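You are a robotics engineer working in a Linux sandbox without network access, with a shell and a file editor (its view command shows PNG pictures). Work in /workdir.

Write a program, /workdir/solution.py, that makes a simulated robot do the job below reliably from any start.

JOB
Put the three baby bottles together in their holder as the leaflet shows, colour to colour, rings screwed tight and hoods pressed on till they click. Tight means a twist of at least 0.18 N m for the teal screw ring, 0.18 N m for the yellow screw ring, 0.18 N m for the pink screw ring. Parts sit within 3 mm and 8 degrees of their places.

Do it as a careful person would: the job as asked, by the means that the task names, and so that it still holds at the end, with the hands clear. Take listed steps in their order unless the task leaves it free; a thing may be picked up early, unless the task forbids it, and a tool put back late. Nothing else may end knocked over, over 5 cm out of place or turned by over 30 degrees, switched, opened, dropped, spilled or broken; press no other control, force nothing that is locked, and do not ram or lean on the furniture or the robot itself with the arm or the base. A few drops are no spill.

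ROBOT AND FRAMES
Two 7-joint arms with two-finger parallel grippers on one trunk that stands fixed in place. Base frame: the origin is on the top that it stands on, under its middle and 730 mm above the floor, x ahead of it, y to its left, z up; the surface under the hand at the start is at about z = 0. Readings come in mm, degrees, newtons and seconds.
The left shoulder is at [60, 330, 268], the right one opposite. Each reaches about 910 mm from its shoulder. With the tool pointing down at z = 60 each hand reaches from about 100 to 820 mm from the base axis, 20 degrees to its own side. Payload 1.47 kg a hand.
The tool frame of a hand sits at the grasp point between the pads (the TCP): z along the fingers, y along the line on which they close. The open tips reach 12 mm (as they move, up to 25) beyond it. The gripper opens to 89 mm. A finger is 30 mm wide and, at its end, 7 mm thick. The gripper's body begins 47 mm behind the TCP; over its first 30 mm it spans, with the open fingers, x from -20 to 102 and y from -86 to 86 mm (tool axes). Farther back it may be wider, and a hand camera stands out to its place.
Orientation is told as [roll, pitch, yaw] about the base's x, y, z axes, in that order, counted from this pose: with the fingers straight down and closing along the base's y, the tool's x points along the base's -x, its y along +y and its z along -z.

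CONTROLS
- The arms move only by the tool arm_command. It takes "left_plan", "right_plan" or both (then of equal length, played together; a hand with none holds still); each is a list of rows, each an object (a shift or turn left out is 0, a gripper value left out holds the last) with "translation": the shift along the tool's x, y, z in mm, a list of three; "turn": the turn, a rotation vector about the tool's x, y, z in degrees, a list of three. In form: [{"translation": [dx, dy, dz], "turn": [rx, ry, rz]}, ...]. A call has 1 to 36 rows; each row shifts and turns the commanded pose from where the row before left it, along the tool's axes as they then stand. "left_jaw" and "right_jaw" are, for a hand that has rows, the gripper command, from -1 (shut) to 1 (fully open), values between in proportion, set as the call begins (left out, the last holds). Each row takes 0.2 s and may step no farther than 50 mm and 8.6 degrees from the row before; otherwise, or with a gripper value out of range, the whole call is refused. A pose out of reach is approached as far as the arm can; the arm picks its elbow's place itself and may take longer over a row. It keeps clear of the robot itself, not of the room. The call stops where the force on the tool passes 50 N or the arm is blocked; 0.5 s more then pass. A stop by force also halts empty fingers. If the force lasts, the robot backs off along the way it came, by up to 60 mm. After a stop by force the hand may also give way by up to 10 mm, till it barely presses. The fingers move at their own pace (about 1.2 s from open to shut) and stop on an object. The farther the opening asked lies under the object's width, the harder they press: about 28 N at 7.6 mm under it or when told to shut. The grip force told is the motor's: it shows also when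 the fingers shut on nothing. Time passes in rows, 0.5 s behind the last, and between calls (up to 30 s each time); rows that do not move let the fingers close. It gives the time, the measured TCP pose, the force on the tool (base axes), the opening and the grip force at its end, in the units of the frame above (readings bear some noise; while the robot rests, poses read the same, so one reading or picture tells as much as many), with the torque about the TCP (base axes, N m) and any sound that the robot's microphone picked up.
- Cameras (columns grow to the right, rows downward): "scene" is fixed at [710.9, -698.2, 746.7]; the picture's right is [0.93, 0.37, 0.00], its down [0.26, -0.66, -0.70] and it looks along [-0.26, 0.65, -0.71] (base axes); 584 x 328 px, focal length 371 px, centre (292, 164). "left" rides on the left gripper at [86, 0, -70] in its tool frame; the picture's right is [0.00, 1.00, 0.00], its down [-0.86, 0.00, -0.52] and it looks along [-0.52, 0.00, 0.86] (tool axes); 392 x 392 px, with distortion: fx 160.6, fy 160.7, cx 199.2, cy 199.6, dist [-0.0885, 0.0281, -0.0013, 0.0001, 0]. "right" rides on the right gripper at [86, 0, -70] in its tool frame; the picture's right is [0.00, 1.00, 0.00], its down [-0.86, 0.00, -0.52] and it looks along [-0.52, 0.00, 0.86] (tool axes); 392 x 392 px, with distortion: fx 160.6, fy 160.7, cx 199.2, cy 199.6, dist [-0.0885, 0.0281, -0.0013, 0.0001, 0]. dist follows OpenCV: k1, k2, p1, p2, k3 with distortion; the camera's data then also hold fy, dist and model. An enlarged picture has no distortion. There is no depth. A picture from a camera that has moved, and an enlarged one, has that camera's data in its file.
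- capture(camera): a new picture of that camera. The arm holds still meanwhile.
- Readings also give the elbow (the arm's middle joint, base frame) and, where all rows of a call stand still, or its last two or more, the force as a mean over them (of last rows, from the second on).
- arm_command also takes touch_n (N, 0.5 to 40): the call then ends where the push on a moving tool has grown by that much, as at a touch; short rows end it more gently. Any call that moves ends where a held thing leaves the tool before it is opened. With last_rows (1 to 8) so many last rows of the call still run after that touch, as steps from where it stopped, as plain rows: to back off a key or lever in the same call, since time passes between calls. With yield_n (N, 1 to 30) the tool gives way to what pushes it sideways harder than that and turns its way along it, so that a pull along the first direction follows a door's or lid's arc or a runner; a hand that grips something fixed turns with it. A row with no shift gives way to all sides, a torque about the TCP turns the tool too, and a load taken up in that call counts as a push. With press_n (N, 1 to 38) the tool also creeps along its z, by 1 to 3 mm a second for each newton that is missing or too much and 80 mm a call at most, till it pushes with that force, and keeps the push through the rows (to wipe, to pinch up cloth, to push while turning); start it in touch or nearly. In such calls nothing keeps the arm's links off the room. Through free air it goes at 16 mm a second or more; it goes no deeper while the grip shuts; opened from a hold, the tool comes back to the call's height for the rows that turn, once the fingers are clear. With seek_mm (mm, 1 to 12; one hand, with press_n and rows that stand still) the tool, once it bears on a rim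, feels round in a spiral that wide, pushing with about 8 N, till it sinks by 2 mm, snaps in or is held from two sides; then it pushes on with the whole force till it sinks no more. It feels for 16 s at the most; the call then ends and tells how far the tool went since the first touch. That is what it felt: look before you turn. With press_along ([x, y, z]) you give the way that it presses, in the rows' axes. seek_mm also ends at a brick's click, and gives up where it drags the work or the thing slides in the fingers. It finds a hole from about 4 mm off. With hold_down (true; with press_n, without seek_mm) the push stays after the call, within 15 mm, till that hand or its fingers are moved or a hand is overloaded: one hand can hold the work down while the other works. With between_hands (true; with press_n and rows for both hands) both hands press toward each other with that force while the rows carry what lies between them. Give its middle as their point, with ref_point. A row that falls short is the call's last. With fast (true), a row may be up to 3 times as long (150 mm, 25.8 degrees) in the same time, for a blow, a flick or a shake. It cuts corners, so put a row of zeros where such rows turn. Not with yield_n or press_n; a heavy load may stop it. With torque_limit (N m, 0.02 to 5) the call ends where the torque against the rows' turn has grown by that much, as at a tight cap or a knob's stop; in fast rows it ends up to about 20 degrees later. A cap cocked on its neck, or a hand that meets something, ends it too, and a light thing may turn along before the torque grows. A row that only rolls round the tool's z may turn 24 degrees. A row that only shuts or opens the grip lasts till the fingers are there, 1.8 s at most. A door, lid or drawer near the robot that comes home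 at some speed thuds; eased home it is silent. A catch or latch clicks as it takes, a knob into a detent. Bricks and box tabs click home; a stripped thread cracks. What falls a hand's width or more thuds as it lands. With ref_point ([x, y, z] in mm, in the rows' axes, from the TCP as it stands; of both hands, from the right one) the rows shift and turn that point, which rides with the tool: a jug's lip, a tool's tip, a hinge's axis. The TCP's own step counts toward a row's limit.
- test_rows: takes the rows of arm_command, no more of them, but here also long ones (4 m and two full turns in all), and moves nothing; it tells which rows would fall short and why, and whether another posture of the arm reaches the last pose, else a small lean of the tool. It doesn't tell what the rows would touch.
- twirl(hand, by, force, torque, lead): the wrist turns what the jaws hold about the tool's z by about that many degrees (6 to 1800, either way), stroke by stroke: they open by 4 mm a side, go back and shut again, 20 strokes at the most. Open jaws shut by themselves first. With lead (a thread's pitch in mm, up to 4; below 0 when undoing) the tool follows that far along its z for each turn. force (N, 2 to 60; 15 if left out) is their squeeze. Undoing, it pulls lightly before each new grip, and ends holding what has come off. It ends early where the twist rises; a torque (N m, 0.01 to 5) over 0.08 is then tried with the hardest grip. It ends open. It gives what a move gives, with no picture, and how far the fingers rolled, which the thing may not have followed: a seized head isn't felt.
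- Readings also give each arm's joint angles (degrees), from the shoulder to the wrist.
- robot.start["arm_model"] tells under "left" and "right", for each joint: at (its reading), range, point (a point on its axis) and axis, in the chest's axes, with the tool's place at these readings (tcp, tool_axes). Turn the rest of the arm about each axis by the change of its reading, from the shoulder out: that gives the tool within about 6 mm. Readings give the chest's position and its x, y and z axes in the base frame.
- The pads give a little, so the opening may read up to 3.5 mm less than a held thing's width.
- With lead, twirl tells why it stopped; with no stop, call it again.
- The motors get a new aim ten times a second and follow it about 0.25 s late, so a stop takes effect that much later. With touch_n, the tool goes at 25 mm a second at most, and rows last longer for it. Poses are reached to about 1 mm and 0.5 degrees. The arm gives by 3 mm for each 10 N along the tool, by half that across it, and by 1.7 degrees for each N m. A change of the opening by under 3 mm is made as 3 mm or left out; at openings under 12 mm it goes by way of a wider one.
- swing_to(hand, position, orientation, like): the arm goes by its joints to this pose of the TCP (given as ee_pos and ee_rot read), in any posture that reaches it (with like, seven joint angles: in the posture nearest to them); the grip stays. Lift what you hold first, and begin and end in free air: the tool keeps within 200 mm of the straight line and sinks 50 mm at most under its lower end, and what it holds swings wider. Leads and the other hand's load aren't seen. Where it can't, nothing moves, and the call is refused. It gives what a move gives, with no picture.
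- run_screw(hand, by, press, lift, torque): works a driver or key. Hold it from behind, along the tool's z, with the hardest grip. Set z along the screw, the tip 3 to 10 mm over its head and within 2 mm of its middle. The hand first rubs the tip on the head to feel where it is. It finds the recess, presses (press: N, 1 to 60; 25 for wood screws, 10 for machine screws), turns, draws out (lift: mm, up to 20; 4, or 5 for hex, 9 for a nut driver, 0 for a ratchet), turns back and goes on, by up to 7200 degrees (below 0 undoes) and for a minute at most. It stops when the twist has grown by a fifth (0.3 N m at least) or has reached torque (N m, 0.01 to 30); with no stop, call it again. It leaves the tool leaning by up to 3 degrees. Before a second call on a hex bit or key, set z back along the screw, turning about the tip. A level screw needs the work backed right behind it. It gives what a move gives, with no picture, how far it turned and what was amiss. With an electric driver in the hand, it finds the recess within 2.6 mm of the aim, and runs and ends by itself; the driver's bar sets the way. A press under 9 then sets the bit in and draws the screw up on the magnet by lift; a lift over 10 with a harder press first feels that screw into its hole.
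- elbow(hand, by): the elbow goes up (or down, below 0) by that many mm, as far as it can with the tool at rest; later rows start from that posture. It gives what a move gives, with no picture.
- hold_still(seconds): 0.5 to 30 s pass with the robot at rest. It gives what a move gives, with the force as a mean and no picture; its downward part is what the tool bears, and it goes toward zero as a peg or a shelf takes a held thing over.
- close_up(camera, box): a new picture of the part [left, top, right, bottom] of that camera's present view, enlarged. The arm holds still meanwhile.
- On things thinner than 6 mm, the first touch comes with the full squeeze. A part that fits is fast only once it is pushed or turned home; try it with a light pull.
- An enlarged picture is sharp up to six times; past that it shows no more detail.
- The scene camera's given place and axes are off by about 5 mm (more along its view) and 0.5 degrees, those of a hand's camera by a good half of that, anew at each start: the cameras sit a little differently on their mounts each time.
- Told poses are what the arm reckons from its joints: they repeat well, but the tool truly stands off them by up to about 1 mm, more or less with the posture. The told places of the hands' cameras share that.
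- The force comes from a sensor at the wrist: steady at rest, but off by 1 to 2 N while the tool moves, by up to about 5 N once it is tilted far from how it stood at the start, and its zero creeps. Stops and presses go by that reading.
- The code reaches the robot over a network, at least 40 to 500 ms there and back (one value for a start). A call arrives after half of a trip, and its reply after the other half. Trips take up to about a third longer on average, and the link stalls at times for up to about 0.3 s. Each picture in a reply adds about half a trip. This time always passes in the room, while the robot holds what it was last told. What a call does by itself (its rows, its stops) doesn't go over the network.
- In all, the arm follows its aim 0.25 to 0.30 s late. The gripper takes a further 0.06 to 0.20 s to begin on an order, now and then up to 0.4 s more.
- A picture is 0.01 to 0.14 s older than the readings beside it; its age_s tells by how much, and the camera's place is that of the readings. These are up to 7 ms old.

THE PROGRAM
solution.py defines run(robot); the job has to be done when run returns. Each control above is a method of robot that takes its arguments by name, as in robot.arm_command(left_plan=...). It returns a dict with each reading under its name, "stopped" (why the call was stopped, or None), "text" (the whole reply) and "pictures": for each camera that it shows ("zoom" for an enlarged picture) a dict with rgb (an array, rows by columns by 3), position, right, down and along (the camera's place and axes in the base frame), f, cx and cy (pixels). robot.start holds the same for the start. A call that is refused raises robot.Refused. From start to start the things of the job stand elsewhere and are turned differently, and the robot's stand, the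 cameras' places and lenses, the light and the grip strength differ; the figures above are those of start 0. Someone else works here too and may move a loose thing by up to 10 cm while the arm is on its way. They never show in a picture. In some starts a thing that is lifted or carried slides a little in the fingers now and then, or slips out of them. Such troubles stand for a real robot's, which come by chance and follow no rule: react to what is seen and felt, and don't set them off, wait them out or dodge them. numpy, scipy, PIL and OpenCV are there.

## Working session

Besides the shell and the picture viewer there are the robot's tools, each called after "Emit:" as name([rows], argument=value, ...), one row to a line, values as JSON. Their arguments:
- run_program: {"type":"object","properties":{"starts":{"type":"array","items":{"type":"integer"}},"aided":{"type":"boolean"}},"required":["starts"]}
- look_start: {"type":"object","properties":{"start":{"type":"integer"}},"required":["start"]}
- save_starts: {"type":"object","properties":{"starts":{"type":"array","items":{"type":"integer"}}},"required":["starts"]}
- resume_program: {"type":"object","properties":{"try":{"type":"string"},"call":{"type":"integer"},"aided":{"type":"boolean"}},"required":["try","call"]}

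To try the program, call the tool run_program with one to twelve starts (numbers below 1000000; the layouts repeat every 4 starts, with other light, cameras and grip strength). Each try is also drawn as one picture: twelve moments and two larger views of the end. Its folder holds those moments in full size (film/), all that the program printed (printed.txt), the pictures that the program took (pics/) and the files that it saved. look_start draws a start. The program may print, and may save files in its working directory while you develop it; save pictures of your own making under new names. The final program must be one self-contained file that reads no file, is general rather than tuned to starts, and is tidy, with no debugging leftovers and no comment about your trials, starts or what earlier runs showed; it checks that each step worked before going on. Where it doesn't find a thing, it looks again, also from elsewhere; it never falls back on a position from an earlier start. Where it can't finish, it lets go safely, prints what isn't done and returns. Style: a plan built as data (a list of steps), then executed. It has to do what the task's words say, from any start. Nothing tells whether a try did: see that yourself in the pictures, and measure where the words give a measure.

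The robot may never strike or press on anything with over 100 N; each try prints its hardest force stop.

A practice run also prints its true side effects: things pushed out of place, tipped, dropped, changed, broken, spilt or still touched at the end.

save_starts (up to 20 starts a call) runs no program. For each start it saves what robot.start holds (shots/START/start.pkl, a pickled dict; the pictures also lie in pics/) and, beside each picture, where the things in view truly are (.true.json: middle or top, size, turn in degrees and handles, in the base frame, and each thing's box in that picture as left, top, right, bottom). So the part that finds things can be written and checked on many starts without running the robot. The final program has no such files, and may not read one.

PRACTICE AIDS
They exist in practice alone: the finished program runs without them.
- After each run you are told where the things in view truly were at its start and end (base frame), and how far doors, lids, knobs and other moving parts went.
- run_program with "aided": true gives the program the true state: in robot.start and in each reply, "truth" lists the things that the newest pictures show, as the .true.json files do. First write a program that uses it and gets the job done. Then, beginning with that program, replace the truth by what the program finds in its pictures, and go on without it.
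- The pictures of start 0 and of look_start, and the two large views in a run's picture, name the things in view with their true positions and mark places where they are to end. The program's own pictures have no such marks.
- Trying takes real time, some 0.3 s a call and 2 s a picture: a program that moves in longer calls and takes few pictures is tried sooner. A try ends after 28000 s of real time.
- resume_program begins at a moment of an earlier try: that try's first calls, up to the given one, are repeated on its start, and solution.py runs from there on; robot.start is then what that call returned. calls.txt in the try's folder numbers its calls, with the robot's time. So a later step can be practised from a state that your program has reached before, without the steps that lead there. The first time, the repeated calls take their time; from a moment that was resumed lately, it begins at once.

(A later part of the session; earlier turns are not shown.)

```bash
cd /workdir; cat src/d_eyes.py
```

```text
# ---------------------------------------------------------------- looking

# How far a camera may be off: shifts along its axes and turns about them.
HAND_CAMERA_SPREAD = (2.0, 2.0, 2.0, 0.25, 0.25, 0.25)
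SCENE_CAMERA_SPREAD = (5.0, 5.0, 8.0, 0.5, 0.5, 0.5)
HEADINGS = np.arange(0.0, 360.0, 15.0)


def around(spot, radius):
    return spot + level(HEADINGS) * radius


class Eyes:
    """Takes the pictures, and keeps the bench in line with what they show."""

    def __init__(self, robot, hands, bench):
        self.robot, self.hands, self.bench = robot, hands, bench
        pictures = robot.start["pictures"]
        self.tints = {camera: tint_of(picture["rgb"]) for camera, picture in pictures.items()}
        self.errors = {camera: np.zeros(6) for camera in pictures}
        self.lenses = {camera: View(picture, 1.0) for camera, picture in pictures.items()}
        for hand in HANDS:
            (position, axes), lens = hands.pose(hand), self.lenses[hand]
            lens.position, lens.axes = (lens.position - position) @ axes, axes.T @ lens.axes
        self.side = 0.0

    # Pictures.

    def view_of(self, camera, picture):
        hands, view = self.hands, View(picture, self.tints[camera]).corrected(self.errors[camera])
        view.balls = np.vstack([MAST_BALLS, *(hands.body(hand, bulk=hand_balls(hands.opening(hand)))[0]
                                              for hand in HANDS if hand != camera)])
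        if camera in HANDS:
            (position, axes), fingers = hands.pose(camera), hand_balls(hands.opening(camera))[:JAW_BALLS]
            view.balls = np.vstack([view.balls, np.c_[position + fingers[:, :3] @ axes.T, fingers[:, 3]]])
        view.others = [part for part in self.bench.parts if not part.lost and not part.held]
        view.others += [hands.held(hand) for hand in HANDS if hands.holds[hand]]
        return view

    def enlarged(self, camera, box):
        return self.robot.close_up(camera=camera, box=[float(edge) for edge in box])["pictures"]["zoom"]

    def whole(self, hand):
        return self.view_of(hand, self.robot.capture(camera=hand)["pictures"][hand])

    def close_up(self, hand, points, margin):
        """An enlarged view that takes in the points and a margin round them."""
        (position, axes), lens = self.hands.pose(hand), self.lenses[hand]
        points = (points - position) @ axes
        pixels, margins = lens.project(points), margin * lens.scale(points)[:, None]
        low, high = np.maximum((pixels - margins).min(0), 0), np.minimum((pixels + margins).max(0), lens.size)
        half = np.clip((high - low).max() / 2, lens.size.min() / 11.5, lens.size.min() / 2)
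        middle = np.clip((low + high) / 2, half, lens.size - half)
        return self.view_of(hand, self.enlarged(hand, np.r_[middle - half, middle + half]))

    def overview(self):
        """The scene camera's whole view, pieced together from four enlarged ones."""
        lens = self.lenses["scene"]
        tile = np.round(0.555 * lens.size)
        tiles = [self.enlarged("scene", np.r_[corner, corner + tile]) for corner in lattice([0, 1], [0, 1]) * (lens.size - tile)]
        zoom = tiles[0]["f"] / lens.focal[0]
        (width, height), (cx, cy) = (lens.size * zoom).astype(int), lens.centre * zoom
        rgb = np.zeros((height, width, 3), np.uint8)
        for picture in tiles:
            scale = tiles[0]["f"] / picture["f"]
            warp = np.array([[scale, 0, cx - scale * picture["cx"]], [0, scale, cy - scale * picture["cy"]]])
            cv2.warpAffine(np.ascontiguousarray(picture["rgb"]), warp, (int(width), int(height)), rgb, borderMode=cv2.BORDER_TRANSPARENT)
        return self.view_of("scene", dict(tiles[0], rgb=rgb, cx=cx, cy=cy))

    def stand_over(self, spot, height):
        """Brings a hand's camera high over a spot, each time from another side; gives that hand."""
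        hands, self.side = self.hands, self.side + 135
        height = max(height, self.bench.top_near(spot, spot, 110) + 55)
        choices = [[(np.r_[spot[:2], height] + level(heading) * (0.3 * height - 68), pointing_down(heading))]
                   for heading in HEADINGS]
        ways = [way for hand in HANDS for way in hands.ways(
            hand, choices, hands.bulk(hand), bonus=6 * np.cos(np.radians(HEADINGS - self.side)) - 20 * bool(hands.holds[hand]))]
        return hands.begin(sorted(ways, key=lambda way: -way.merit)).hand

    # Checks from nearby.

    def confirm(self, hand, part, within=12.0):
        """Measures a resting part; it is a trouble if that is not within this distance of where it was."""
        view = self.close_up(hand, part.bounds, within + 10).without(part)
        match = fit_resting(view, part, within + 6)
        shift = (match.part.foot - part.foot) * [1, 1, 0]
        if match.merit < 1 or part.stage > LOOSE and np.linalg.norm(shift) > 5:
            part.lost = True
            raise Trouble(f"the {part} is not where it was")
        swing = np.linalg.norm(match.part.axis - part.axis)
        if part.stage > LOOSE:
            for each in self.bench.stack(part.colour):
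                each.foot = each.foot + shift
        else:
            part.foot, part.axis = match.part.foot, match.part.axis
        if np.linalg.norm(shift) > within or swing > 0.25:
            raise Trouble(f"the {part} has been moved")

    def seat_height(self, hand, part):
        """How high the foot of a part stands on its base; None if it does not sit there squarely."""
        kind, base = KINDS[part.kind], self.bench.base_of(part)
        seated = replace(part, foot=np.r_[base.foot[:2], RING_HOME if part.kind == "ring" else kind.seat], axis=UP)
        match = fit_seated(self.close_up(hand, seated.bounds, 20).without(part), seated)
        foot, part.lost = match.part.foot, match.merit < 1
        if not part.lost and np.linalg.norm((foot - base.foot)[:2]) < 4 and foot[2] < kind.seat + 2 and slant(match.part.axis) < 6:
            part.foot, part.axis, part.stage = np.r_[foot[:2], foot[2] if part.kind == "ring" else kind.seat], UP, max(part.stage, SET)
            return foot[2]
        if not part.lost:
            part.foot, part.axis = foot, match.part.axis
        return None

    def measure_hold(self, hand):
        """Measures how a part lies in the jaws; tells whether the picture shows it there."""
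        (position, axes), part = self.hands.pose(hand), self.hands.held(hand)
        match = fit_held(self.close_up(hand, part.bounds, 14).without(part), part, axes)
        if match.merit > 1:
            self.hands.holds[hand] = Hold(part, (match.part.foot - position) @ axes, match.part.axis @ axes)
        return match.merit > 1

    # The first look round.

    def survey(self):
        """Finds the leaflet, the board and the parts, and learns how the cameras sit."""
        bench, scene = self.bench, self.overview()
        bench.board, bench.doubt = find_board(scene), 15.0
        bench.leaflet, merit = find_leaflet(scene)
        if merit < GOOD_PRINT:
            bench.leaflet, merit = self.look_round_for_leaflet()
        sighted = {}
        for part, match in scan(scene.without(*bench.parts), bench.parts, lambda part: [part], bench.board).items():
            part.foot, part.lost, sighted[part] = match.part.foot, False, match.part.middle
        self.search(bench.holes)
        for hand in sorted(HANDS, key=lambda hand: -bench.gap_to_leaflet(self.hands.body(hand))[0]):
            self.calibrate(hand)
        for side in (1, -1):
            group = [part for part in bench.loose() if side * (part.foot - bench.holder) @ bench.row > 0]
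            if group:
                hand = self.stand_over(np.mean([part.foot for part in group], 0), 300)
                self.review(self.close_up(hand, np.vstack([part.bounds for part in group]), 60))
        scene = self.correct(scene, sighted)
        bench.board, (place, merit) = find_board(scene), find_leaflet(scene)
        if merit > GOOD_PRINT:
            bench.leaflet, bench.doubt = place, 0.0
        for kind in ("vent", "nipple"):
            alike = [part for part in bench.loose() if part.kind == kind]
            for part, foot in zip(alike, sorted((part.foot for part in alike), key=lambda foot: np.linalg.norm(foot - bench.holder))):
                part.foot = foot
        self.search(bench.parts)
        bench.stands = [part.foot[:2] for part in bench.loose() if part.kind == "vent" and part.upright]

    def look_round_for_leaflet(self):
        """Rolls each wrist where it stands until its camera sees the leaflet."""
        for hand in HANDS:
            sense = self.hands.arms[hand].roll_sense(self.hands.posture(hand))
            for _ in range(4):
                position, axes = self.hands.aim[hand]
                self.hands.move(hand, [(position, axes @ spin(UP, 70 * sense))], turn=20)
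                place, merit = find_leaflet(self.whole(hand))
                if merit > GOOD_PRINT:
                    return place, merit
        raise Trouble("the leaflet is not to be seen")

    def calibrate(self, hand):
        """Learns how a hand's camera sits from the holes, seen from three sides; so also where the holder is."""
        bench, hands, holes = self.bench, self.hands, self.bench.holes
        before, row = bench.holder, bench.row
        for hole in holes:
            hole.foot = before + row * HOLE_SPACING * round((hole.foot - before) @ row / HOLE_SPACING)
        choices = [[(np.r_[before[:2], 170.0], pointing_down(heading - turn)) for turn in range(0, 181, 45)] for heading in HEADINGS]
        way = hands.begin(hands.ways(hand, choices, hands.bulk(hand)))
        self.tints[hand] = tint_of(self.robot.capture(camera=hand)["pictures"][hand]["rgb"])
        views = []
        for poses in ([], way.poses[1:3], way.poses[3:]):
            hands.move(hand, poses, turn=23)
            views.append(self.close_up(hand, np.vstack([hole.bounds for hole in holes]), 25).without(*holes))
        self.find_holder(views, [((9, 9, 3), (4, 4, 2)), ((3, 3, 3), (1.5, 1.5, 0.7))])

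        def outline(view, hole, values):
            def placing(values):
                return view.corrected(values[:6]), hole.foot + bench.carried(hole, values[6:]), hole.frame
            view_now, foot, _ = placing(values)
            return outline_of(view_now, replace(hole, foot=foot), placing)

        values, support = align(lambda values: [outline(view, hole, values) for view in views for hole in holes],
                                (*HAND_CAMERA_SPREAD, 5, 5, 3), (8, 4, 2, 1))
        if support < GOOD_EDGES:
            raise Trouble(f"the {hand} camera does not see the holder plainly")
        self.errors[hand] = self.errors[hand] + values[:6]
        bench.move_holder(values[6:])
        shift = bench.holder - before
        bench.leaflet, bench.doubt = bench.leaflet + shift, min(bench.doubt, 8.0)
        for part in bench.loose():
            part.foot = part.foot + shift

    def correct(self, scene, sighted):
        """Learns how the scene camera sits, from where it put the parts that the hands have since measured."""
        pairs = np.array([(part.middle, seen) for part, seen in sighted.items() if not part.lost])
        points, pixels = pairs[:, 0], scene.project(pairs[:, 1])

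        def misses(error):
            return np.r_[(scene.corrected(error).project(points) - pixels).ravel() / 1.5, error / SCENE_CAMERA_SPREAD]

        error = least_squares(misses, np.zeros(6), loss="soft_l1").x
        self.errors["scene"] = self.errors["scene"] + error
        return scene.corrected(error)

    # Finding things again.

    def review(self, view):
        """Measures the loose parts that a view takes in; those that it does not bear out are lost."""
        for part in self.bench.loose():
            seen = view.without(part)
            if view.contains(view.project(part.bounds)).all() and rate(seen, part, np.zeros((1, 3)))[1] > 0.7:
                match = fit_resting(seen, part, 22)
                part.lost = match.merit < 1
                if not part.lost:
                    part.foot, part.axis = match.part.foot, match.part.axis
        view.others = [part for part in view.others if not part.lost]

    def find_holder(self, views, stages):
        """Moves the holder, with all that is in it, to where the hues agree best."""
        bench = self.bench
        marks = [part for part in bench.parts if part.stage > LOOSE and part.kind in ("hole", "bottle", "ring", "hood")]

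        def merits_of(moves, _):
            return sum(rate(view.without(part), part, bench.carried(part, moves))[0] for view in views for part in marks)

        for stage in stages:
            bench.move_holder(best_place(merits_of, np.zeros(3), [stage])[0])

    def review_holder(self):
        """Finds the holder again, and sees whether the lost parts sit in their places."""
        bench, missed = self.bench, [part for part in self.bench.parts if part.lost]
        for part in missed:
            part.lost = part.stage == LOOSE
        for radius, stage in ((250, ((15, 15, 5), (8, 8, 8))), (160, ((5, 5, 4), (3, 3, 2)))):
            hand = self.stand_over(bench.holder, 330)
            view = self.close_up(hand, around(bench.holder, radius), 0)
            self.find_holder([view], [stage])
        for colour in COLOURS:
            stack = bench.stack(colour)
            mark = stack[:2][-1]
            match = fit_resting(view.without(mark), mark, 8)
            shift = (match.part.foot - mark.foot) * [1, 1, 0] * (match.merit > 1)
            for part in stack:
                part.foot = part.foot + shift
        for part in missed:
            if part.kind != "hole" and part.stage <= SET and bench.base_of(part).stage > LOOSE:
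                if self.seat_height(self.stand_over(bench.base_of(part).foot, 200), part) is None:
                    part.stage = LOOSE

    def wide_views(self, spot):
        """Views from over a spot, from the scene camera, and from over each stretch of the board."""
        middle, sides = self.bench.board.mean(0), np.diff(self.bench.board[:3], axis=0)
        along = max(sides, key=np.linalg.norm)
        stations = [np.r_[middle + share * along, 30.0] for share in (-0.38, -0.13, 0.13, 0.38)]
        for station in [spot, None, *sorted(stations, key=lambda station: np.linalg.norm(station - spot)), None]:
            if station is None:
                yield self.overview()
                continue
            try:
                hand = self.stand_over(station, 300)
            except Trouble:
                continue
            view = self.close_up(hand, around(station, 210), 0)
            wider = self.whole(hand)
            self.review(view)
            yield view
            yield wider

    def examine(self, part, seen):
        """Goes to look closely at what was taken for a lost part, and finds out which way up it is."""
        hand = self.stand_over(seen.middle, 170)
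        view, match = self.close_up(hand, seen.bounds, 40), Match(0.0, part)
        for poses_at, doubt in ((any_way_up, 0.0), (leaning, 0.15)):
            if match.merit < 1.7:
                poses = [pose for floor in self.bench.floors(seen.middle) for pose in poses_at(part, np.r_[seen.middle[:2], floor])]
                fit = fit_fallen(view, poses, 24)
                match = best([match, Match(fit.merit - doubt, fit.part)])
        if match.merit > 1.15:
            part.foot, part.axis, part.lost = match.part.foot, match.part.axis, False

    def search(self, parts):
        """Looks for those of the parts that are lost."""
        bench = self.bench
        lost = [part for part in parts if part.lost]
        if not lost:
            return
        spot = np.r_[lost[0].middle[:2], 30.0]
        if inside(bench.board, spot) < -150:
            spot[:2] = bench.board.mean(0)
        for view in self.wide_views(spot):
            lost = [part for part in parts if part.lost]
            found = scan(view, lost, lambda part: any_way_up(part, UP * BOARD_TOP), bench.board) if lost else {}
            for part, match in found.items():
                self.examine(part, match.part)
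            if not any(part.lost for part in parts):
                return
        raise Trouble(" and ".join(f"the {part}" for part in parts if part.lost) + " could not be found")
```

```bash
cd /workdir; cat src/e_steps.py
```

```text
# ---------------------------------------------------------------- the steps

FINGER_REACH = 25.0
PINCH_DEPTH = 19.0      # the pads bear on a part this far beyond the grasp point
LEANS = (-55.0, 35.0)   # how far a hand can lean either way with its fingers at the board
SQUARE_HOLD = 28.0      # a part that tips more than this in the jaws is put down and taken again
STEM = (22.0, 26, 1)    # a vent's stem: where the pads bear on it, and the jaw openings round it and on it

# Tool axes to choose from; how far from a part's foot the pads bear; jaw openings round it and on it.
Grasp = namedtuple("Grasp", "axes along wide shut")


def useful_grasps(part):
    """Grasps that bring a part nearer to standing on its seat, the handiest first."""
    kind = KINDS[part.kind]
    usual = kind.grip - PINCH_DEPTH, kind.wide, kind.shut
    if part.upright:
        tilt = Rotation.align_vectors([part.axis], [UP])[0].as_matrix()
        return [Grasp([tilt @ pointing_down(heading, lean) for heading in HEADINGS], *usual) for lean in (0, 12, -12, 24, -24)]
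    tops, where = [azimuth(part.axis)], usual
    if not part.lying:
        tops, where = HEADINGS, STEM if part.kind == "vent" else usual
    return [Grasp([pointing_down(top + 180 * (lean < 0), lean) for top in tops], *where) for lean in (*LEANS, -45.0)]


def other_grasps(part):
    """Grasps that will only do to move a part to where there is more room."""
    kind = KINDS[part.kind]

    def grasp(turns, leans, where):
        headings = azimuth(part.axis) + np.array(turns) if part.lying else HEADINGS
        return Grasp([pointing_down(heading, lean) for heading in headings for lean in leans], *where)

    leans = (0, 15, -15, 30, -30, -45)
    spots = {"bottle": [48, 20, 72], "vent": [62] if part.lying else [], "nipple": [8]}.get(part.kind, [kind.height / 2])
    grasps = [grasp((0, 180), leans, (along, 2 * kind.radius + 11, kind.shut)) for along in spots]
    if part.kind == "vent":
        grasps.append(grasp((0, 180), leans[:3], STEM))
    if part.kind != "bottle" and part.lying:
        length = kind.height + kind.radius * abs(part.axis[2])
        grasps.append(grasp((90, 270), leans, (kind.height / 2, length + 14, kind.height - 10)))
    return grasps


class Assembler:
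    """Does the steps of the plan. Each raises Trouble if it fails, and may be begun again after recover."""

    def __init__(self, robot):
        self.bench = Bench()
        self.hands = Hands(robot, self.bench)
        self.eyes = Eyes(robot, self.hands, self.bench)
        self.surveyed = False

    # Ways to come at things from above.

    def from_above(self, spot, end, below):
        """Poses to look at a spot, to stand over it and to end at it; the hand's load hangs so far below it."""
        position, axes = end
        out = unit(axes[:, 0] * [1, 1, 0])
        back = position - out * max(52.0, axes @ [86.0, 0.0, -70.0] @ out - 34)
        height = max(self.bench.top_near(spot, spot, 110) + 22 + below, position[2] + 20)
        return [(np.r_[back[:2], height], axes), (np.r_[position[:2], height], axes), end]

    def picking(self, part, axes, along):
        pinch = part.foot + part.axis * along
        position = pinch - PINCH_DEPTH * axes[:, 2]
        below = np.abs(axes[2]) @ [15.0, KINDS[part.kind].radius, FINGER_REACH]
        floor = min(part.bounds[:, 2].min() + 4, self.bench.floors(pinch)[0])
        position[2] = max(position[2], floor + below + 3)
        return self.from_above(part.middle, (position, axes), below + 25 * (not part.upright))

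    def bringing(self, hold, part, axes):
        """Poses to bring a held part to the pose given by part."""
        position = part.foot - axes @ hold.foot
        return self.from_above(part.middle, (position, axes), max(position[2] - part.bounds[:, 2].min(), FINGER_REACH))

    def seating(self, hold, heading):
        """Poses to stand a held part on its seat, with the hand's camera towards heading."""
        part, axes = hold.part, pointing_down(heading) @ Rotation.align_vectors([-UP], [hold.axis])[0].as_matrix()
        return self.bringing(hold, replace(part, foot=np.r_[self.bench.base_of(part).foot[:2], KINDS[part.kind].seat], axis=UP), axes)

    @staticmethod
    def can_seat(hold):
        """A vent cannot stand on the board, so it goes to its bottle even if it is held aslant, but by its head."""
        if hold.part.kind == "vent":
            return slant(-hold.axis) < 50 and np.linalg.norm(hold.foot - PINCH_DEPTH * UP) > 45
        return slant(-hold.axis) < SQUARE_HOLD

    def ways_to_seat(self, hand, hold, origin=None):
        choices = [self.seating(hold, heading) for heading in HEADINGS]
        bulk = self.hands.bulk(hand, KINDS[hold.part.kind].wide, hold)
        return self.hands.ways(hand, choices, bulk, [hold.part, *self.bench.stack(hold.part.colour)], origin)

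    def ways_to_put_down(self, hand, hold, origin=None):
        """Ways to set a held part on a free spot: upright if the hand can lean so, or else on its side or its top."""
        part, leans = hold.part, np.arange(LEANS[0], LEANS[1] + 1)
        slants = np.array([slant(pointing_down(0, lean) @ hold.axis) for lean in leans])
        for rest in [0.0] * (part.kind != "vent") + [90 - LYING[part.kind], 180.0]:
            misses = np.abs(slants - rest) + 0.05 * np.abs(leans)
            if misses.min() < SQUARE_HOLD:
                break
        choices = [self.bringing(hold, resting(part, axes @ hold.axis, spot + UP), axes)
                   for axes in (pointing_down(heading, leans[misses.argmin()]) for heading in HEADINGS[::2])
                   for spot in self.bench.free_spots(part.middle)]
        bulk = self.hands.bulk(hand, KINDS[part.kind].wide, hold)
        return self.hands.ways(hand, choices, bulk, [part], origin) if choices else []

    def ways_to_pick(self, part, grasps):
        """One of the grasps and ways to pick a part by it, for the hand that has the most room there and further on."""
        options = []
        for rank, grasp in enumerate(grasps):
            for hand in HANDS:
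                picks = self.hands.ways(hand, [self.picking(part, axes, grasp.along) for axes in grasp.axes],
                                        hand_balls(grasp.wide), [part, *self.bench.at(part.middle)])
                if picks:
                    hold = hold_of(part, picks[0].poses[-1])
                    onward = (self.ways_to_seat if self.can_seat(hold) else self.ways_to_put_down)(hand, hold, picks[0].postures[0])
                    reach = np.linalg.norm((part.foot - self.hands.arms[hand].shoulder)[:2])
                    options += [(picks[0].merit + way.merit - 0.02 * abs(reach - 400) - 4 * rank, grasp, picks) for way in onward[:1]]
            if any(merit > 12 for merit, *_ in options):
                break
        return max(options, key=lambda option: option[0])[1:] if options else None

    def choose_pick(self, part):
        """The part to pick, the grasp and the ways. What is hemmed in is first moved, or else its neighbour is."""
        distances = {other: np.linalg.norm(other.middle - part.middle) for other in self.bench.loose()
                     if other is part or not (other.kind == "vent" and other.upright)}
        for target in sorted(distances, key=distances.get):
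            for grasps in (useful_grasps(target), other_grasps(target)) if distances[target] < 100 else ():
                if found := self.ways_to_pick(target, grasps):
                    return target, *found
        raise Trouble(f"neither hand can get at the {part}")

    # Fitting a part.

    def pick(self, part, grasp, ways):
        hands, way = self.hands, self.hands.begin(ways)
        hand, axes, before = way.hand, way.poses[0][1], azimuth(part.axis)
        self.eyes.confirm(hand, part)
        if part.lying:
            axes = spin(UP, azimuth(part.axis) - before) @ axes
        _, above, pose = self.picking(part, axes, grasp.along)
        hands.move(hand, [above], grasp.wide)
        if hands.move(hand, [pose], touch=5, step=10):
            part.lost = True
            raise Trouble(f"the fingers met something at the {part}")
        if part.upright:
            self.eyes.confirm(hand, part, within=4.0)
            pose = self.picking(part, axes, grasp.along)[-1]
        hands.settle(hand, pose, 1.0, tries=1)
        hands.grip(hand, grasp.shut)
        if not hands.grips(hand):
            part.lost = True
            raise Trouble(f"the fingers did not shut on the {part}")
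        hands.take(hand, part, pose)
        lift = self.bench.top_near(part.foot, part.foot, 110) + 30 - part.bounds[:, 2].min()
        hands.rise(hand, pose[0][2] + max(lift, 40))
        return hand

    def check_hold(self, hand):
        """Tells whether the part in the jaws can go to its seat as it is held."""
        seen = self.hands.grips(hand) and self.eyes.measure_hold(hand)
        if not self.hands.grips(hand):
            raise Trouble(f"the {self.hands.holds[hand].part} has slipped out of the fingers")
        return seen and self.can_seat(self.hands.holds[hand])

    def let_go(self, hand):
        hands, part = self.hands, self.hands.holds[hand].part
        hands.disown(hand)
        hands.grip(hand, max(KINDS[part.kind].wide, hands.opening(hand) + 14))
        hands.rise(hand, part.bounds[:, 2].max() + FINGER_REACH + 25)

    def handiest(self, hold, ways):
        """Of the ways to put a held part down, those first after which it can be taken to some use."""
        alike = {}
        for way in ways:
            alike.setdefault(id(way.poses), []).append(way)
        for group in list(alike.values())[:40]:
            position, axes = group[0].poses[-1]
            part = replace(hold.part, foot=position + axes @ hold.foot, axis=axes @ hold.axis, squeeze=np.eye(3))
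            if part.upright or self.ways_to_pick(part, useful_grasps(part)):
                return group[:4] + ways
        return ways

    def put_down(self, hand):
        """Sets what a hand holds on a free spot, and sees how it has come to rest."""
        hands, part, hold = self.hands, self.hands.held(hand), self.hands.holds[hand]
        position, axes = hands.begin(self.handiest(hold, self.ways_to_put_down(hand, hold))).poses[-1]
        hands.move(hand, [(np.r_[position[:2], hands.aim[hand][0][2]], axes)])
        if not hands.move(hand, [(position + 25 * UP, axes)], touch=4, step=10):
            hands.move(hand, [(position - 12 * UP, axes)], touch=3, step=3)
        self.let_go(hand)
        part.lost = True
        self.eyes.examine(part, part)

    def ease_on(self, hand, height):
        """Lowers a held part until the hand is at this height; where it catches on a rim, it is shifted off that."""
        hands, part = self.hands, self.hands.holds[hand].part
        kind, goes_inside = KINDS[part.kind], part.kind in ("bottle", "vent")
        for _ in range(8):
            hands.move(hand, [hands.shifted(hand, UP * (height - 4 - hands.aim[hand][0][2]))], touch=3, step=3)
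            if hands.pose(hand)[0][2] < height + kind.drop:
                return
            side = hands.bearing_side(hand)
            hands.move(hand, [hands.shifted(hand, side * (-1.2 if goes_inside else 1.2))])
        raise Trouble(f"the {part} does not go onto the {self.bench.base_of(part)}")

    def place(self, hand):
        hands, part = self.hands, self.hands.holds[hand].part
        kind, base = KINDS[part.kind], self.bench.base_of(part)
        heading = azimuth(hands.begin(self.ways_to_seat(hand, hands.holds[hand])).poses[0][1][:, 1]) + 90
        self.eyes.confirm(hand, base)
        hands.move(hand, [self.seating(hands.holds[hand], heading)[1]])
        if not self.check_hold(hand):
            raise Trouble(f"the {part} has shifted in the fingers")
        _, above, (position, axes) = self.seating(hands.holds[hand], heading)
        near = position + UP * (kind.entry + 6), axes
        hands.move(hand, [above])
        if hands.move(hand, [near], touch=5, step=10):
            raise Trouble(f"the {part} met something over the {base}")
        hands.settle(hand, near, 0.5)
        self.ease_on(hand, position[2])
        self.let_go(hand)
        if self.eyes.seat_height(hand, part) is None:
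            raise Trouble(f"the {part} does not sit in its place")

    def fit(self, part):
        """Brings a part to its seat; one that cannot be held squarely is first set upright."""
        hand = next((hand for hand in HANDS if self.hands.holds[hand]), None) or self.pick(*self.choose_pick(part))
        if self.check_hold(hand) and self.hands.holds[hand].part is part:
            self.place(hand)
        else:
            self.put_down(hand)

    # Screwing a ring down.

    def inward(self, hand):
        """The way to aim a downward push, since the arm gives outward under it."""
        position = self.hands.pose(hand)[0]
        return 0.25 * unit((self.hands.arms[hand].shoulder - position) * [1, 1, 0]) - UP

    def run_down(self, ring):
        """Turns the ring to the end of its thread, pushing so that the bottle stays behind."""
        hands, kind = self.hands, KINDS["ring"]
        ways = []
        for sweep in (240.0, 180.0, 120.0):
            def poses(heading):
                position = ring.foot + UP * kind.grip
                turning = [(position, pointing_down(heading - turn)) for turn in np.arange(0, sweep + 1, 30.0)]
                return self.from_above(ring.foot, turning[0], FINGER_REACH)[:2] + turning
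            for hand in HANDS:
                ways += hands.ways(hand, [poses(heading) for heading in HEADINGS[::2]], hand_balls(kind.wide),
                                   self.bench.stack(ring.colour), bonus=np.full(len(HEADINGS), sweep / 15))
            if ways and max(way.merit for way in ways) > sweep / 15:
                break
        way = hands.begin(sorted(ways, key=lambda way: -way.merit))
        hand = way.hand
        self.eyes.confirm(hand, ring)
        turns = [axes for _, axes in way.poses[2:]]
        sink = PITCH * (len(turns) - 1) / 12
        position = ring.foot + UP * (kind.grip + 1)
        hands.move(hand, [(np.r_[position[:2], way.poses[1][0][2]], turns[0])], kind.wide)
        if hands.move(hand, [(position, turns[0])], touch=5, step=10):
            raise Trouble(f"the fingers met something at the {ring}")
        sunk = max(0.0, kind.seat - 1 - ring.foot[2])
        for _ in range(int(12 / sink)):
            hands.settle(hand, (position, turns[0]), 0.7, tries=1)
            hands.grip(hand, kind.shut)
            free = hands.aim[hand][0]
            pressed = free + 7 * self.inward(hand)
            hands.move(hand, [(pressed, turns[0])], step=3.5, rest=1)
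            before = hands.pose(hand)[0][2]
            hands.move(hand, [(pressed - UP * sink * k / (len(turns) - 1), axes) for k, axes in enumerate(turns)][1:], turn=15)
            gain = before - hands.pose(hand)[0][2]
            sunk, ring.foot = sunk + gain, ring.foot - UP * gain
            hands.move(hand, [(np.r_[free[:2], hands.pose(hand)[0][2] + 1], turns[-1])])
            hands.grip(hand, kind.wide)
            if sunk > 3.2 and gain < 0.6 * sink or sunk > 5.3:
                break
            position = np.r_[position[:2], max(ring.foot[2], RING_HOME) + kind.grip + 1]
            hands.move(hand, [(position, axes) for axes in turns[::-1]][1:], turn=15)
        hands.rise(hand, way.poses[1][0][2])
        if (self.eyes.seat_height(hand, ring) or np.inf) > RING_HOME + 2:
            raise Trouble(f"the {ring} has not run down its thread")
        ring.stage = RUN_DOWN

    def ways_to_tighten(self, ring):
        """Pairs of ways: for one hand to hold the bottle from the side, for the other to turn the ring."""
        hands, row = self.hands, azimuth(self.bench.row)
        waist, top = np.r_[ring.foot[:2], 66.0], ring.foot + UP * (KINDS["ring"].grip + 1)
        pairs = []
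        for side in (row + 90, row - 90):
            holding, turning = [], []
            for off, lean in ((0, 52), (0, 48), (-6, 52), (6, 52)):
                axes, out = pointing_down(side + off, lean), level(side + off)
                end = waist - 13 * axes[:, 2]
                holding.append([(end + out * back + UP * up, axes) for back, up in ((30, 125), (25, 80), (12, 20), (0, 0))])
            for off in (0, -10, 10):
                axes = spin(UP, off) @ pointing_down(side + 180, 3)
                first, last = spin(UP, 12) @ axes, spin(UP, -12) @ axes
                turning.append([(top - 45 * level(side) + UP * 70, first), (top + UP * 45, first), (top, first), (top, last)])
            for holder in HANDS:
                turner = hands.other(holder)
                holds = hands.ways(holder, holding, hand_balls(70), self.bench.stack(ring.colour)[1:])[:12]
                turns = hands.ways(turner, turning, hand_balls(60), self.bench.stack(ring.colour))[:24]
                for hold in holds:
                    fixed = hands.body(holder, hold.postures[-1:], hand_balls(52))[0]
                    for turn in turns:
                        gap = gap_between(hands.body(turner, turn.postures, hand_balls(60)), fixed).min()
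                        if gap > 0:
                            pairs.append((hold.merit + turn.merit + 2 * min(gap, 12), hold, turn))
        return [pair[1:] for pair in sorted(pairs, key=lambda pair: -pair[0])]

    def twist_ring(self, ring, way):
        """Turns a ring on in short strokes until the wrist feels the twist aimed at; gives the twist."""
        hands, hand, first = self.hands, way.hand, way.poses[2][1]
        self.eyes.confirm(hand, ring)
        top = ring.foot + UP * (KINDS["ring"].grip + 1)
        hands.move(hand, [(top + UP * 45, first)], 60)
        try:
            if hands.move(hand, [(top, first)], touch=6, step=10):
                raise Trouble(f"the fingers met something at the {ring}")
            hands.settle(hand, (top, first), 0.8, tries=1)
            top = hands.aim[hand][0]
            for _ in range(16):
                zero = hands.moment(hand)[2]
                hands.grip(hand, 34)
                for angle in (6, 12, 18, 24):
                    hands.move(hand, [(top, spin(UP, -angle) @ first)], rest=2)
                    if hands.moment(hand)[2] - zero > TWIST_AIMED:
                        return hands.moment(hand)[2] - zero
                hands.grip(hand, 60)
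                hands.move(hand, [(top, first)], turn=12)
            return 0.0
        finally:
            hands.grip(hand, 60)
            hands.move(hand, [(top + UP * 45, first), way.poses[0]])

    def tighten(self, ring):
        """One hand holds the bottle from the side while the other twists the ring."""
        hands, pairs = self.hands, self.ways_to_tighten(ring)
        if not pairs:
            raise Trouble(f"the {ring.colour} bottle cannot be held from the side")
        hold, turn = pairs[0]
        holder, turner = hold.hand, turn.hand
        hands.begin([hold], hand_balls(70))
        hands.move(holder, hold.poses[1:2], 70)
        if hands.move(holder, hold.poses[2:], touch=8, step=10):
            ring.lost = True
            raise Trouble(f"the fingers met something beside the {ring.colour} bottle")
        try:
            hands.settle(holder, hold.poses[-1], 0.8, tries=1)
            hands.grip(holder, 40)
            if not hands.grips(holder):
                ring.lost = True
                raise Trouble(f"the fingers did not shut on the {ring.colour} bottle")
            hands.go(turner, turn.postures[0], turn.poses[0])
            twist = self.twist_ring(ring, turn)
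        finally:
            leaving = np.vstack([hands.between(a, b) for a, b in zip(hold.postures, hold.postures[1:])])
            hands.stand_aside(turner, hands.body(holder, leaving, hand_balls(70)).reshape(-1, 4))
            hands.grip(holder, 70)
            hands.move(holder, hold.poses[-2::-1], step=20)
        if twist < TWIST_AIMED:
            raise Trouble(f"the {ring} has not come tight")
        print(f"The {ring} took a twist of {twist:.2f} N m.")
        ring.stage = FAST

    # Pressing a hood on.

    def press(self, hood):
        hands = self.hands
        top = hood.foot + UP * (KINDS["hood"].height + FINGER_REACH)
        choices = [self.from_above(hood.foot, (top, pointing_down(heading)), FINGER_REACH) for heading in HEADINGS]
        ways = [way for hand in HANDS for way in hands.ways(hand, choices, hand_balls(0), self.bench.stack(hood.colour))]
        way = hands.begin(sorted(ways, key=lambda way: -way.merit))
        hand, axes = way.hand, way.poses[0][1]
        self.eyes.confirm(hand, hood)
        top = hood.foot + UP * (KINDS["hood"].height + FINGER_REACH)
        hands.grip(hand, 0)
        hands.move(hand, [(np.r_[top[:2], way.poses[1][0][2]], axes), (top + UP * 8, axes)])
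        hands.settle(hand, (top, axes), 0.7)
        zero = hands.force(hand)
        hands.move(hand, [hands.shifted(hand, -UP * 16)], touch=3, step=3)
        hands.sounds.clear()
        for _ in range(16):
            drift = (hands.pose(hand)[0] - top) * [1, 1, 0]
            push = (hands.force(hand) - zero)[2]
            if hands.sounds or push > 45:
                break
            hands.move(hand, [hands.shifted(hand, np.clip((47 - push) / 3.5, 0.7, 3.5) * self.inward(hand) - 0.7 * drift)], rest=1)
        hands.move(hand, [(top + UP * 4, axes), (top + UP * 40, axes)], step=10)
        hands.grip(hand, 60)
        if not hands.sounds:
            raise Trouble(f"the {hood} has not clicked")
        hood.stage = FAST

    # Beginning, mending and ending.

    def survey(self, _):
        self.eyes.survey()
        self.surveyed = True

    def withdraw(self):
        """Opens the hands that hold no part, and lifts both off the work; the upper one first."""
        hands = self.hands
        for hand in sorted(HANDS, key=lambda hand: -hands.pose(hand)[0][2]):
            if hands.holds[hand]:
                hands.move(hand, [], rest=4)
                if not hands.grips(hand):
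                    hands.holds[hand].part.lost = True
                    hands.disown(hand)
            if not hands.holds[hand] and hands.opening(hand) < 56:
                hands.grip(hand, max(hands.opening(hand) + 16, 50))
            position = hands.pose(hand)[0]
            load = KINDS[hands.holds[hand].part.kind].grip + 20 if hands.holds[hand] else FINGER_REACH
            hands.rise(hand, self.bench.top_near(position, position, 110) + load + 40)

    def recover(self):
        """Gets clear after a trouble, and finds what has gone astray."""
        bench = self.bench
        self.withdraw()
        if self.surveyed:
            if any(part.lost and (part.stage > LOOSE or np.linalg.norm((part.middle - bench.holder)[:2]) < 125) for part in bench.parts):
                self.eyes.review_holder()
            self.eyes.search(bench.parts)

    def finish(self):
        """Puts down what is still held, and takes the hands clear."""
        self.withdraw()
        for hand in HANDS:
            if self.hands.holds[hand]:
                self.put_down(hand)
        for hand in HANDS:
            self.hands.rise(hand, 280)

    def has_done(self, step):
        if step.kind is None:
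            return self.surveyed
        return self.bench.find(step.kind, step.colour).stage >= step.stage

    def do(self, step):
        step.action(self, step.kind and self.bench.find(step.kind, step.colour))


# ---------------------------------------------------------------- the plan

# A step is done when the part of this kind and colour has come to this stage.
Step = namedtuple("Step", "says action kind colour stage", defaults=[None] * 3)
MOST_TRIES = 10


def make_plan():
    """The leaflet's steps in their order, each for all three bottles."""
    plan = [Step("find the parts", Assembler.survey)]
    for kind, says in (("bottle", "stand the {} bottle in its hole"), ("vent", "put a vent into the {} bottle"),
                       ("nipple", "set a nipple on the {} bottle")):
        plan += [Step(says.format(colour), Assembler.fit, kind, colour, SET) for colour in COLOURS]
    for colour in COLOURS:
        plan += [Step(f"set the {colour} ring on", Assembler.fit, "ring", colour, SET),
                 Step(f"screw the {colour} ring down", Assembler.run_down, "ring", colour, RUN_DOWN),
                 Step(f"tighten the {colour} ring", Assembler.tighten, "ring", colour, FAST)]
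    for colour in COLOURS:
        plan += [Step(f"set the {colour} hood on", Assembler.fit, "hood", colour, SET),
                 Step(f"press the {colour} hood till it clicks", Assembler.press, "hood", colour, FAST)]
    return plan


def run(robot):
    """Works at the first step that is not done, until none is left or one has failed too often."""
    assembler, plan, tries, troubled = Assembler(robot), make_plan(), Counter(), False
    while undone := [step for step in plan if not assembler.has_done(step)]:
        step = undone[0]
        if tries[step] >= MOST_TRIES:
            break
        try:
            if troubled or assembler.surveyed and any(part.lost for part in assembler.bench.parts):
                assembler.recover()
                troubled = False
            else:
                print(f"Next: {step.says}.")
                assembler.do(step)
                tries[step] += 1
        except Trouble as trouble:
            print(f"Trouble: {trouble}.")
            tries[step], troubled = tries[step] + 1, True
    try:
        assembler.finish()
    except Trouble as trouble:
        print(f"Trouble: {trouble}.")
    print("Not done: " + "; ".join(step.says for step in undone) + "." if undone else "All three bottles are put together.")
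```

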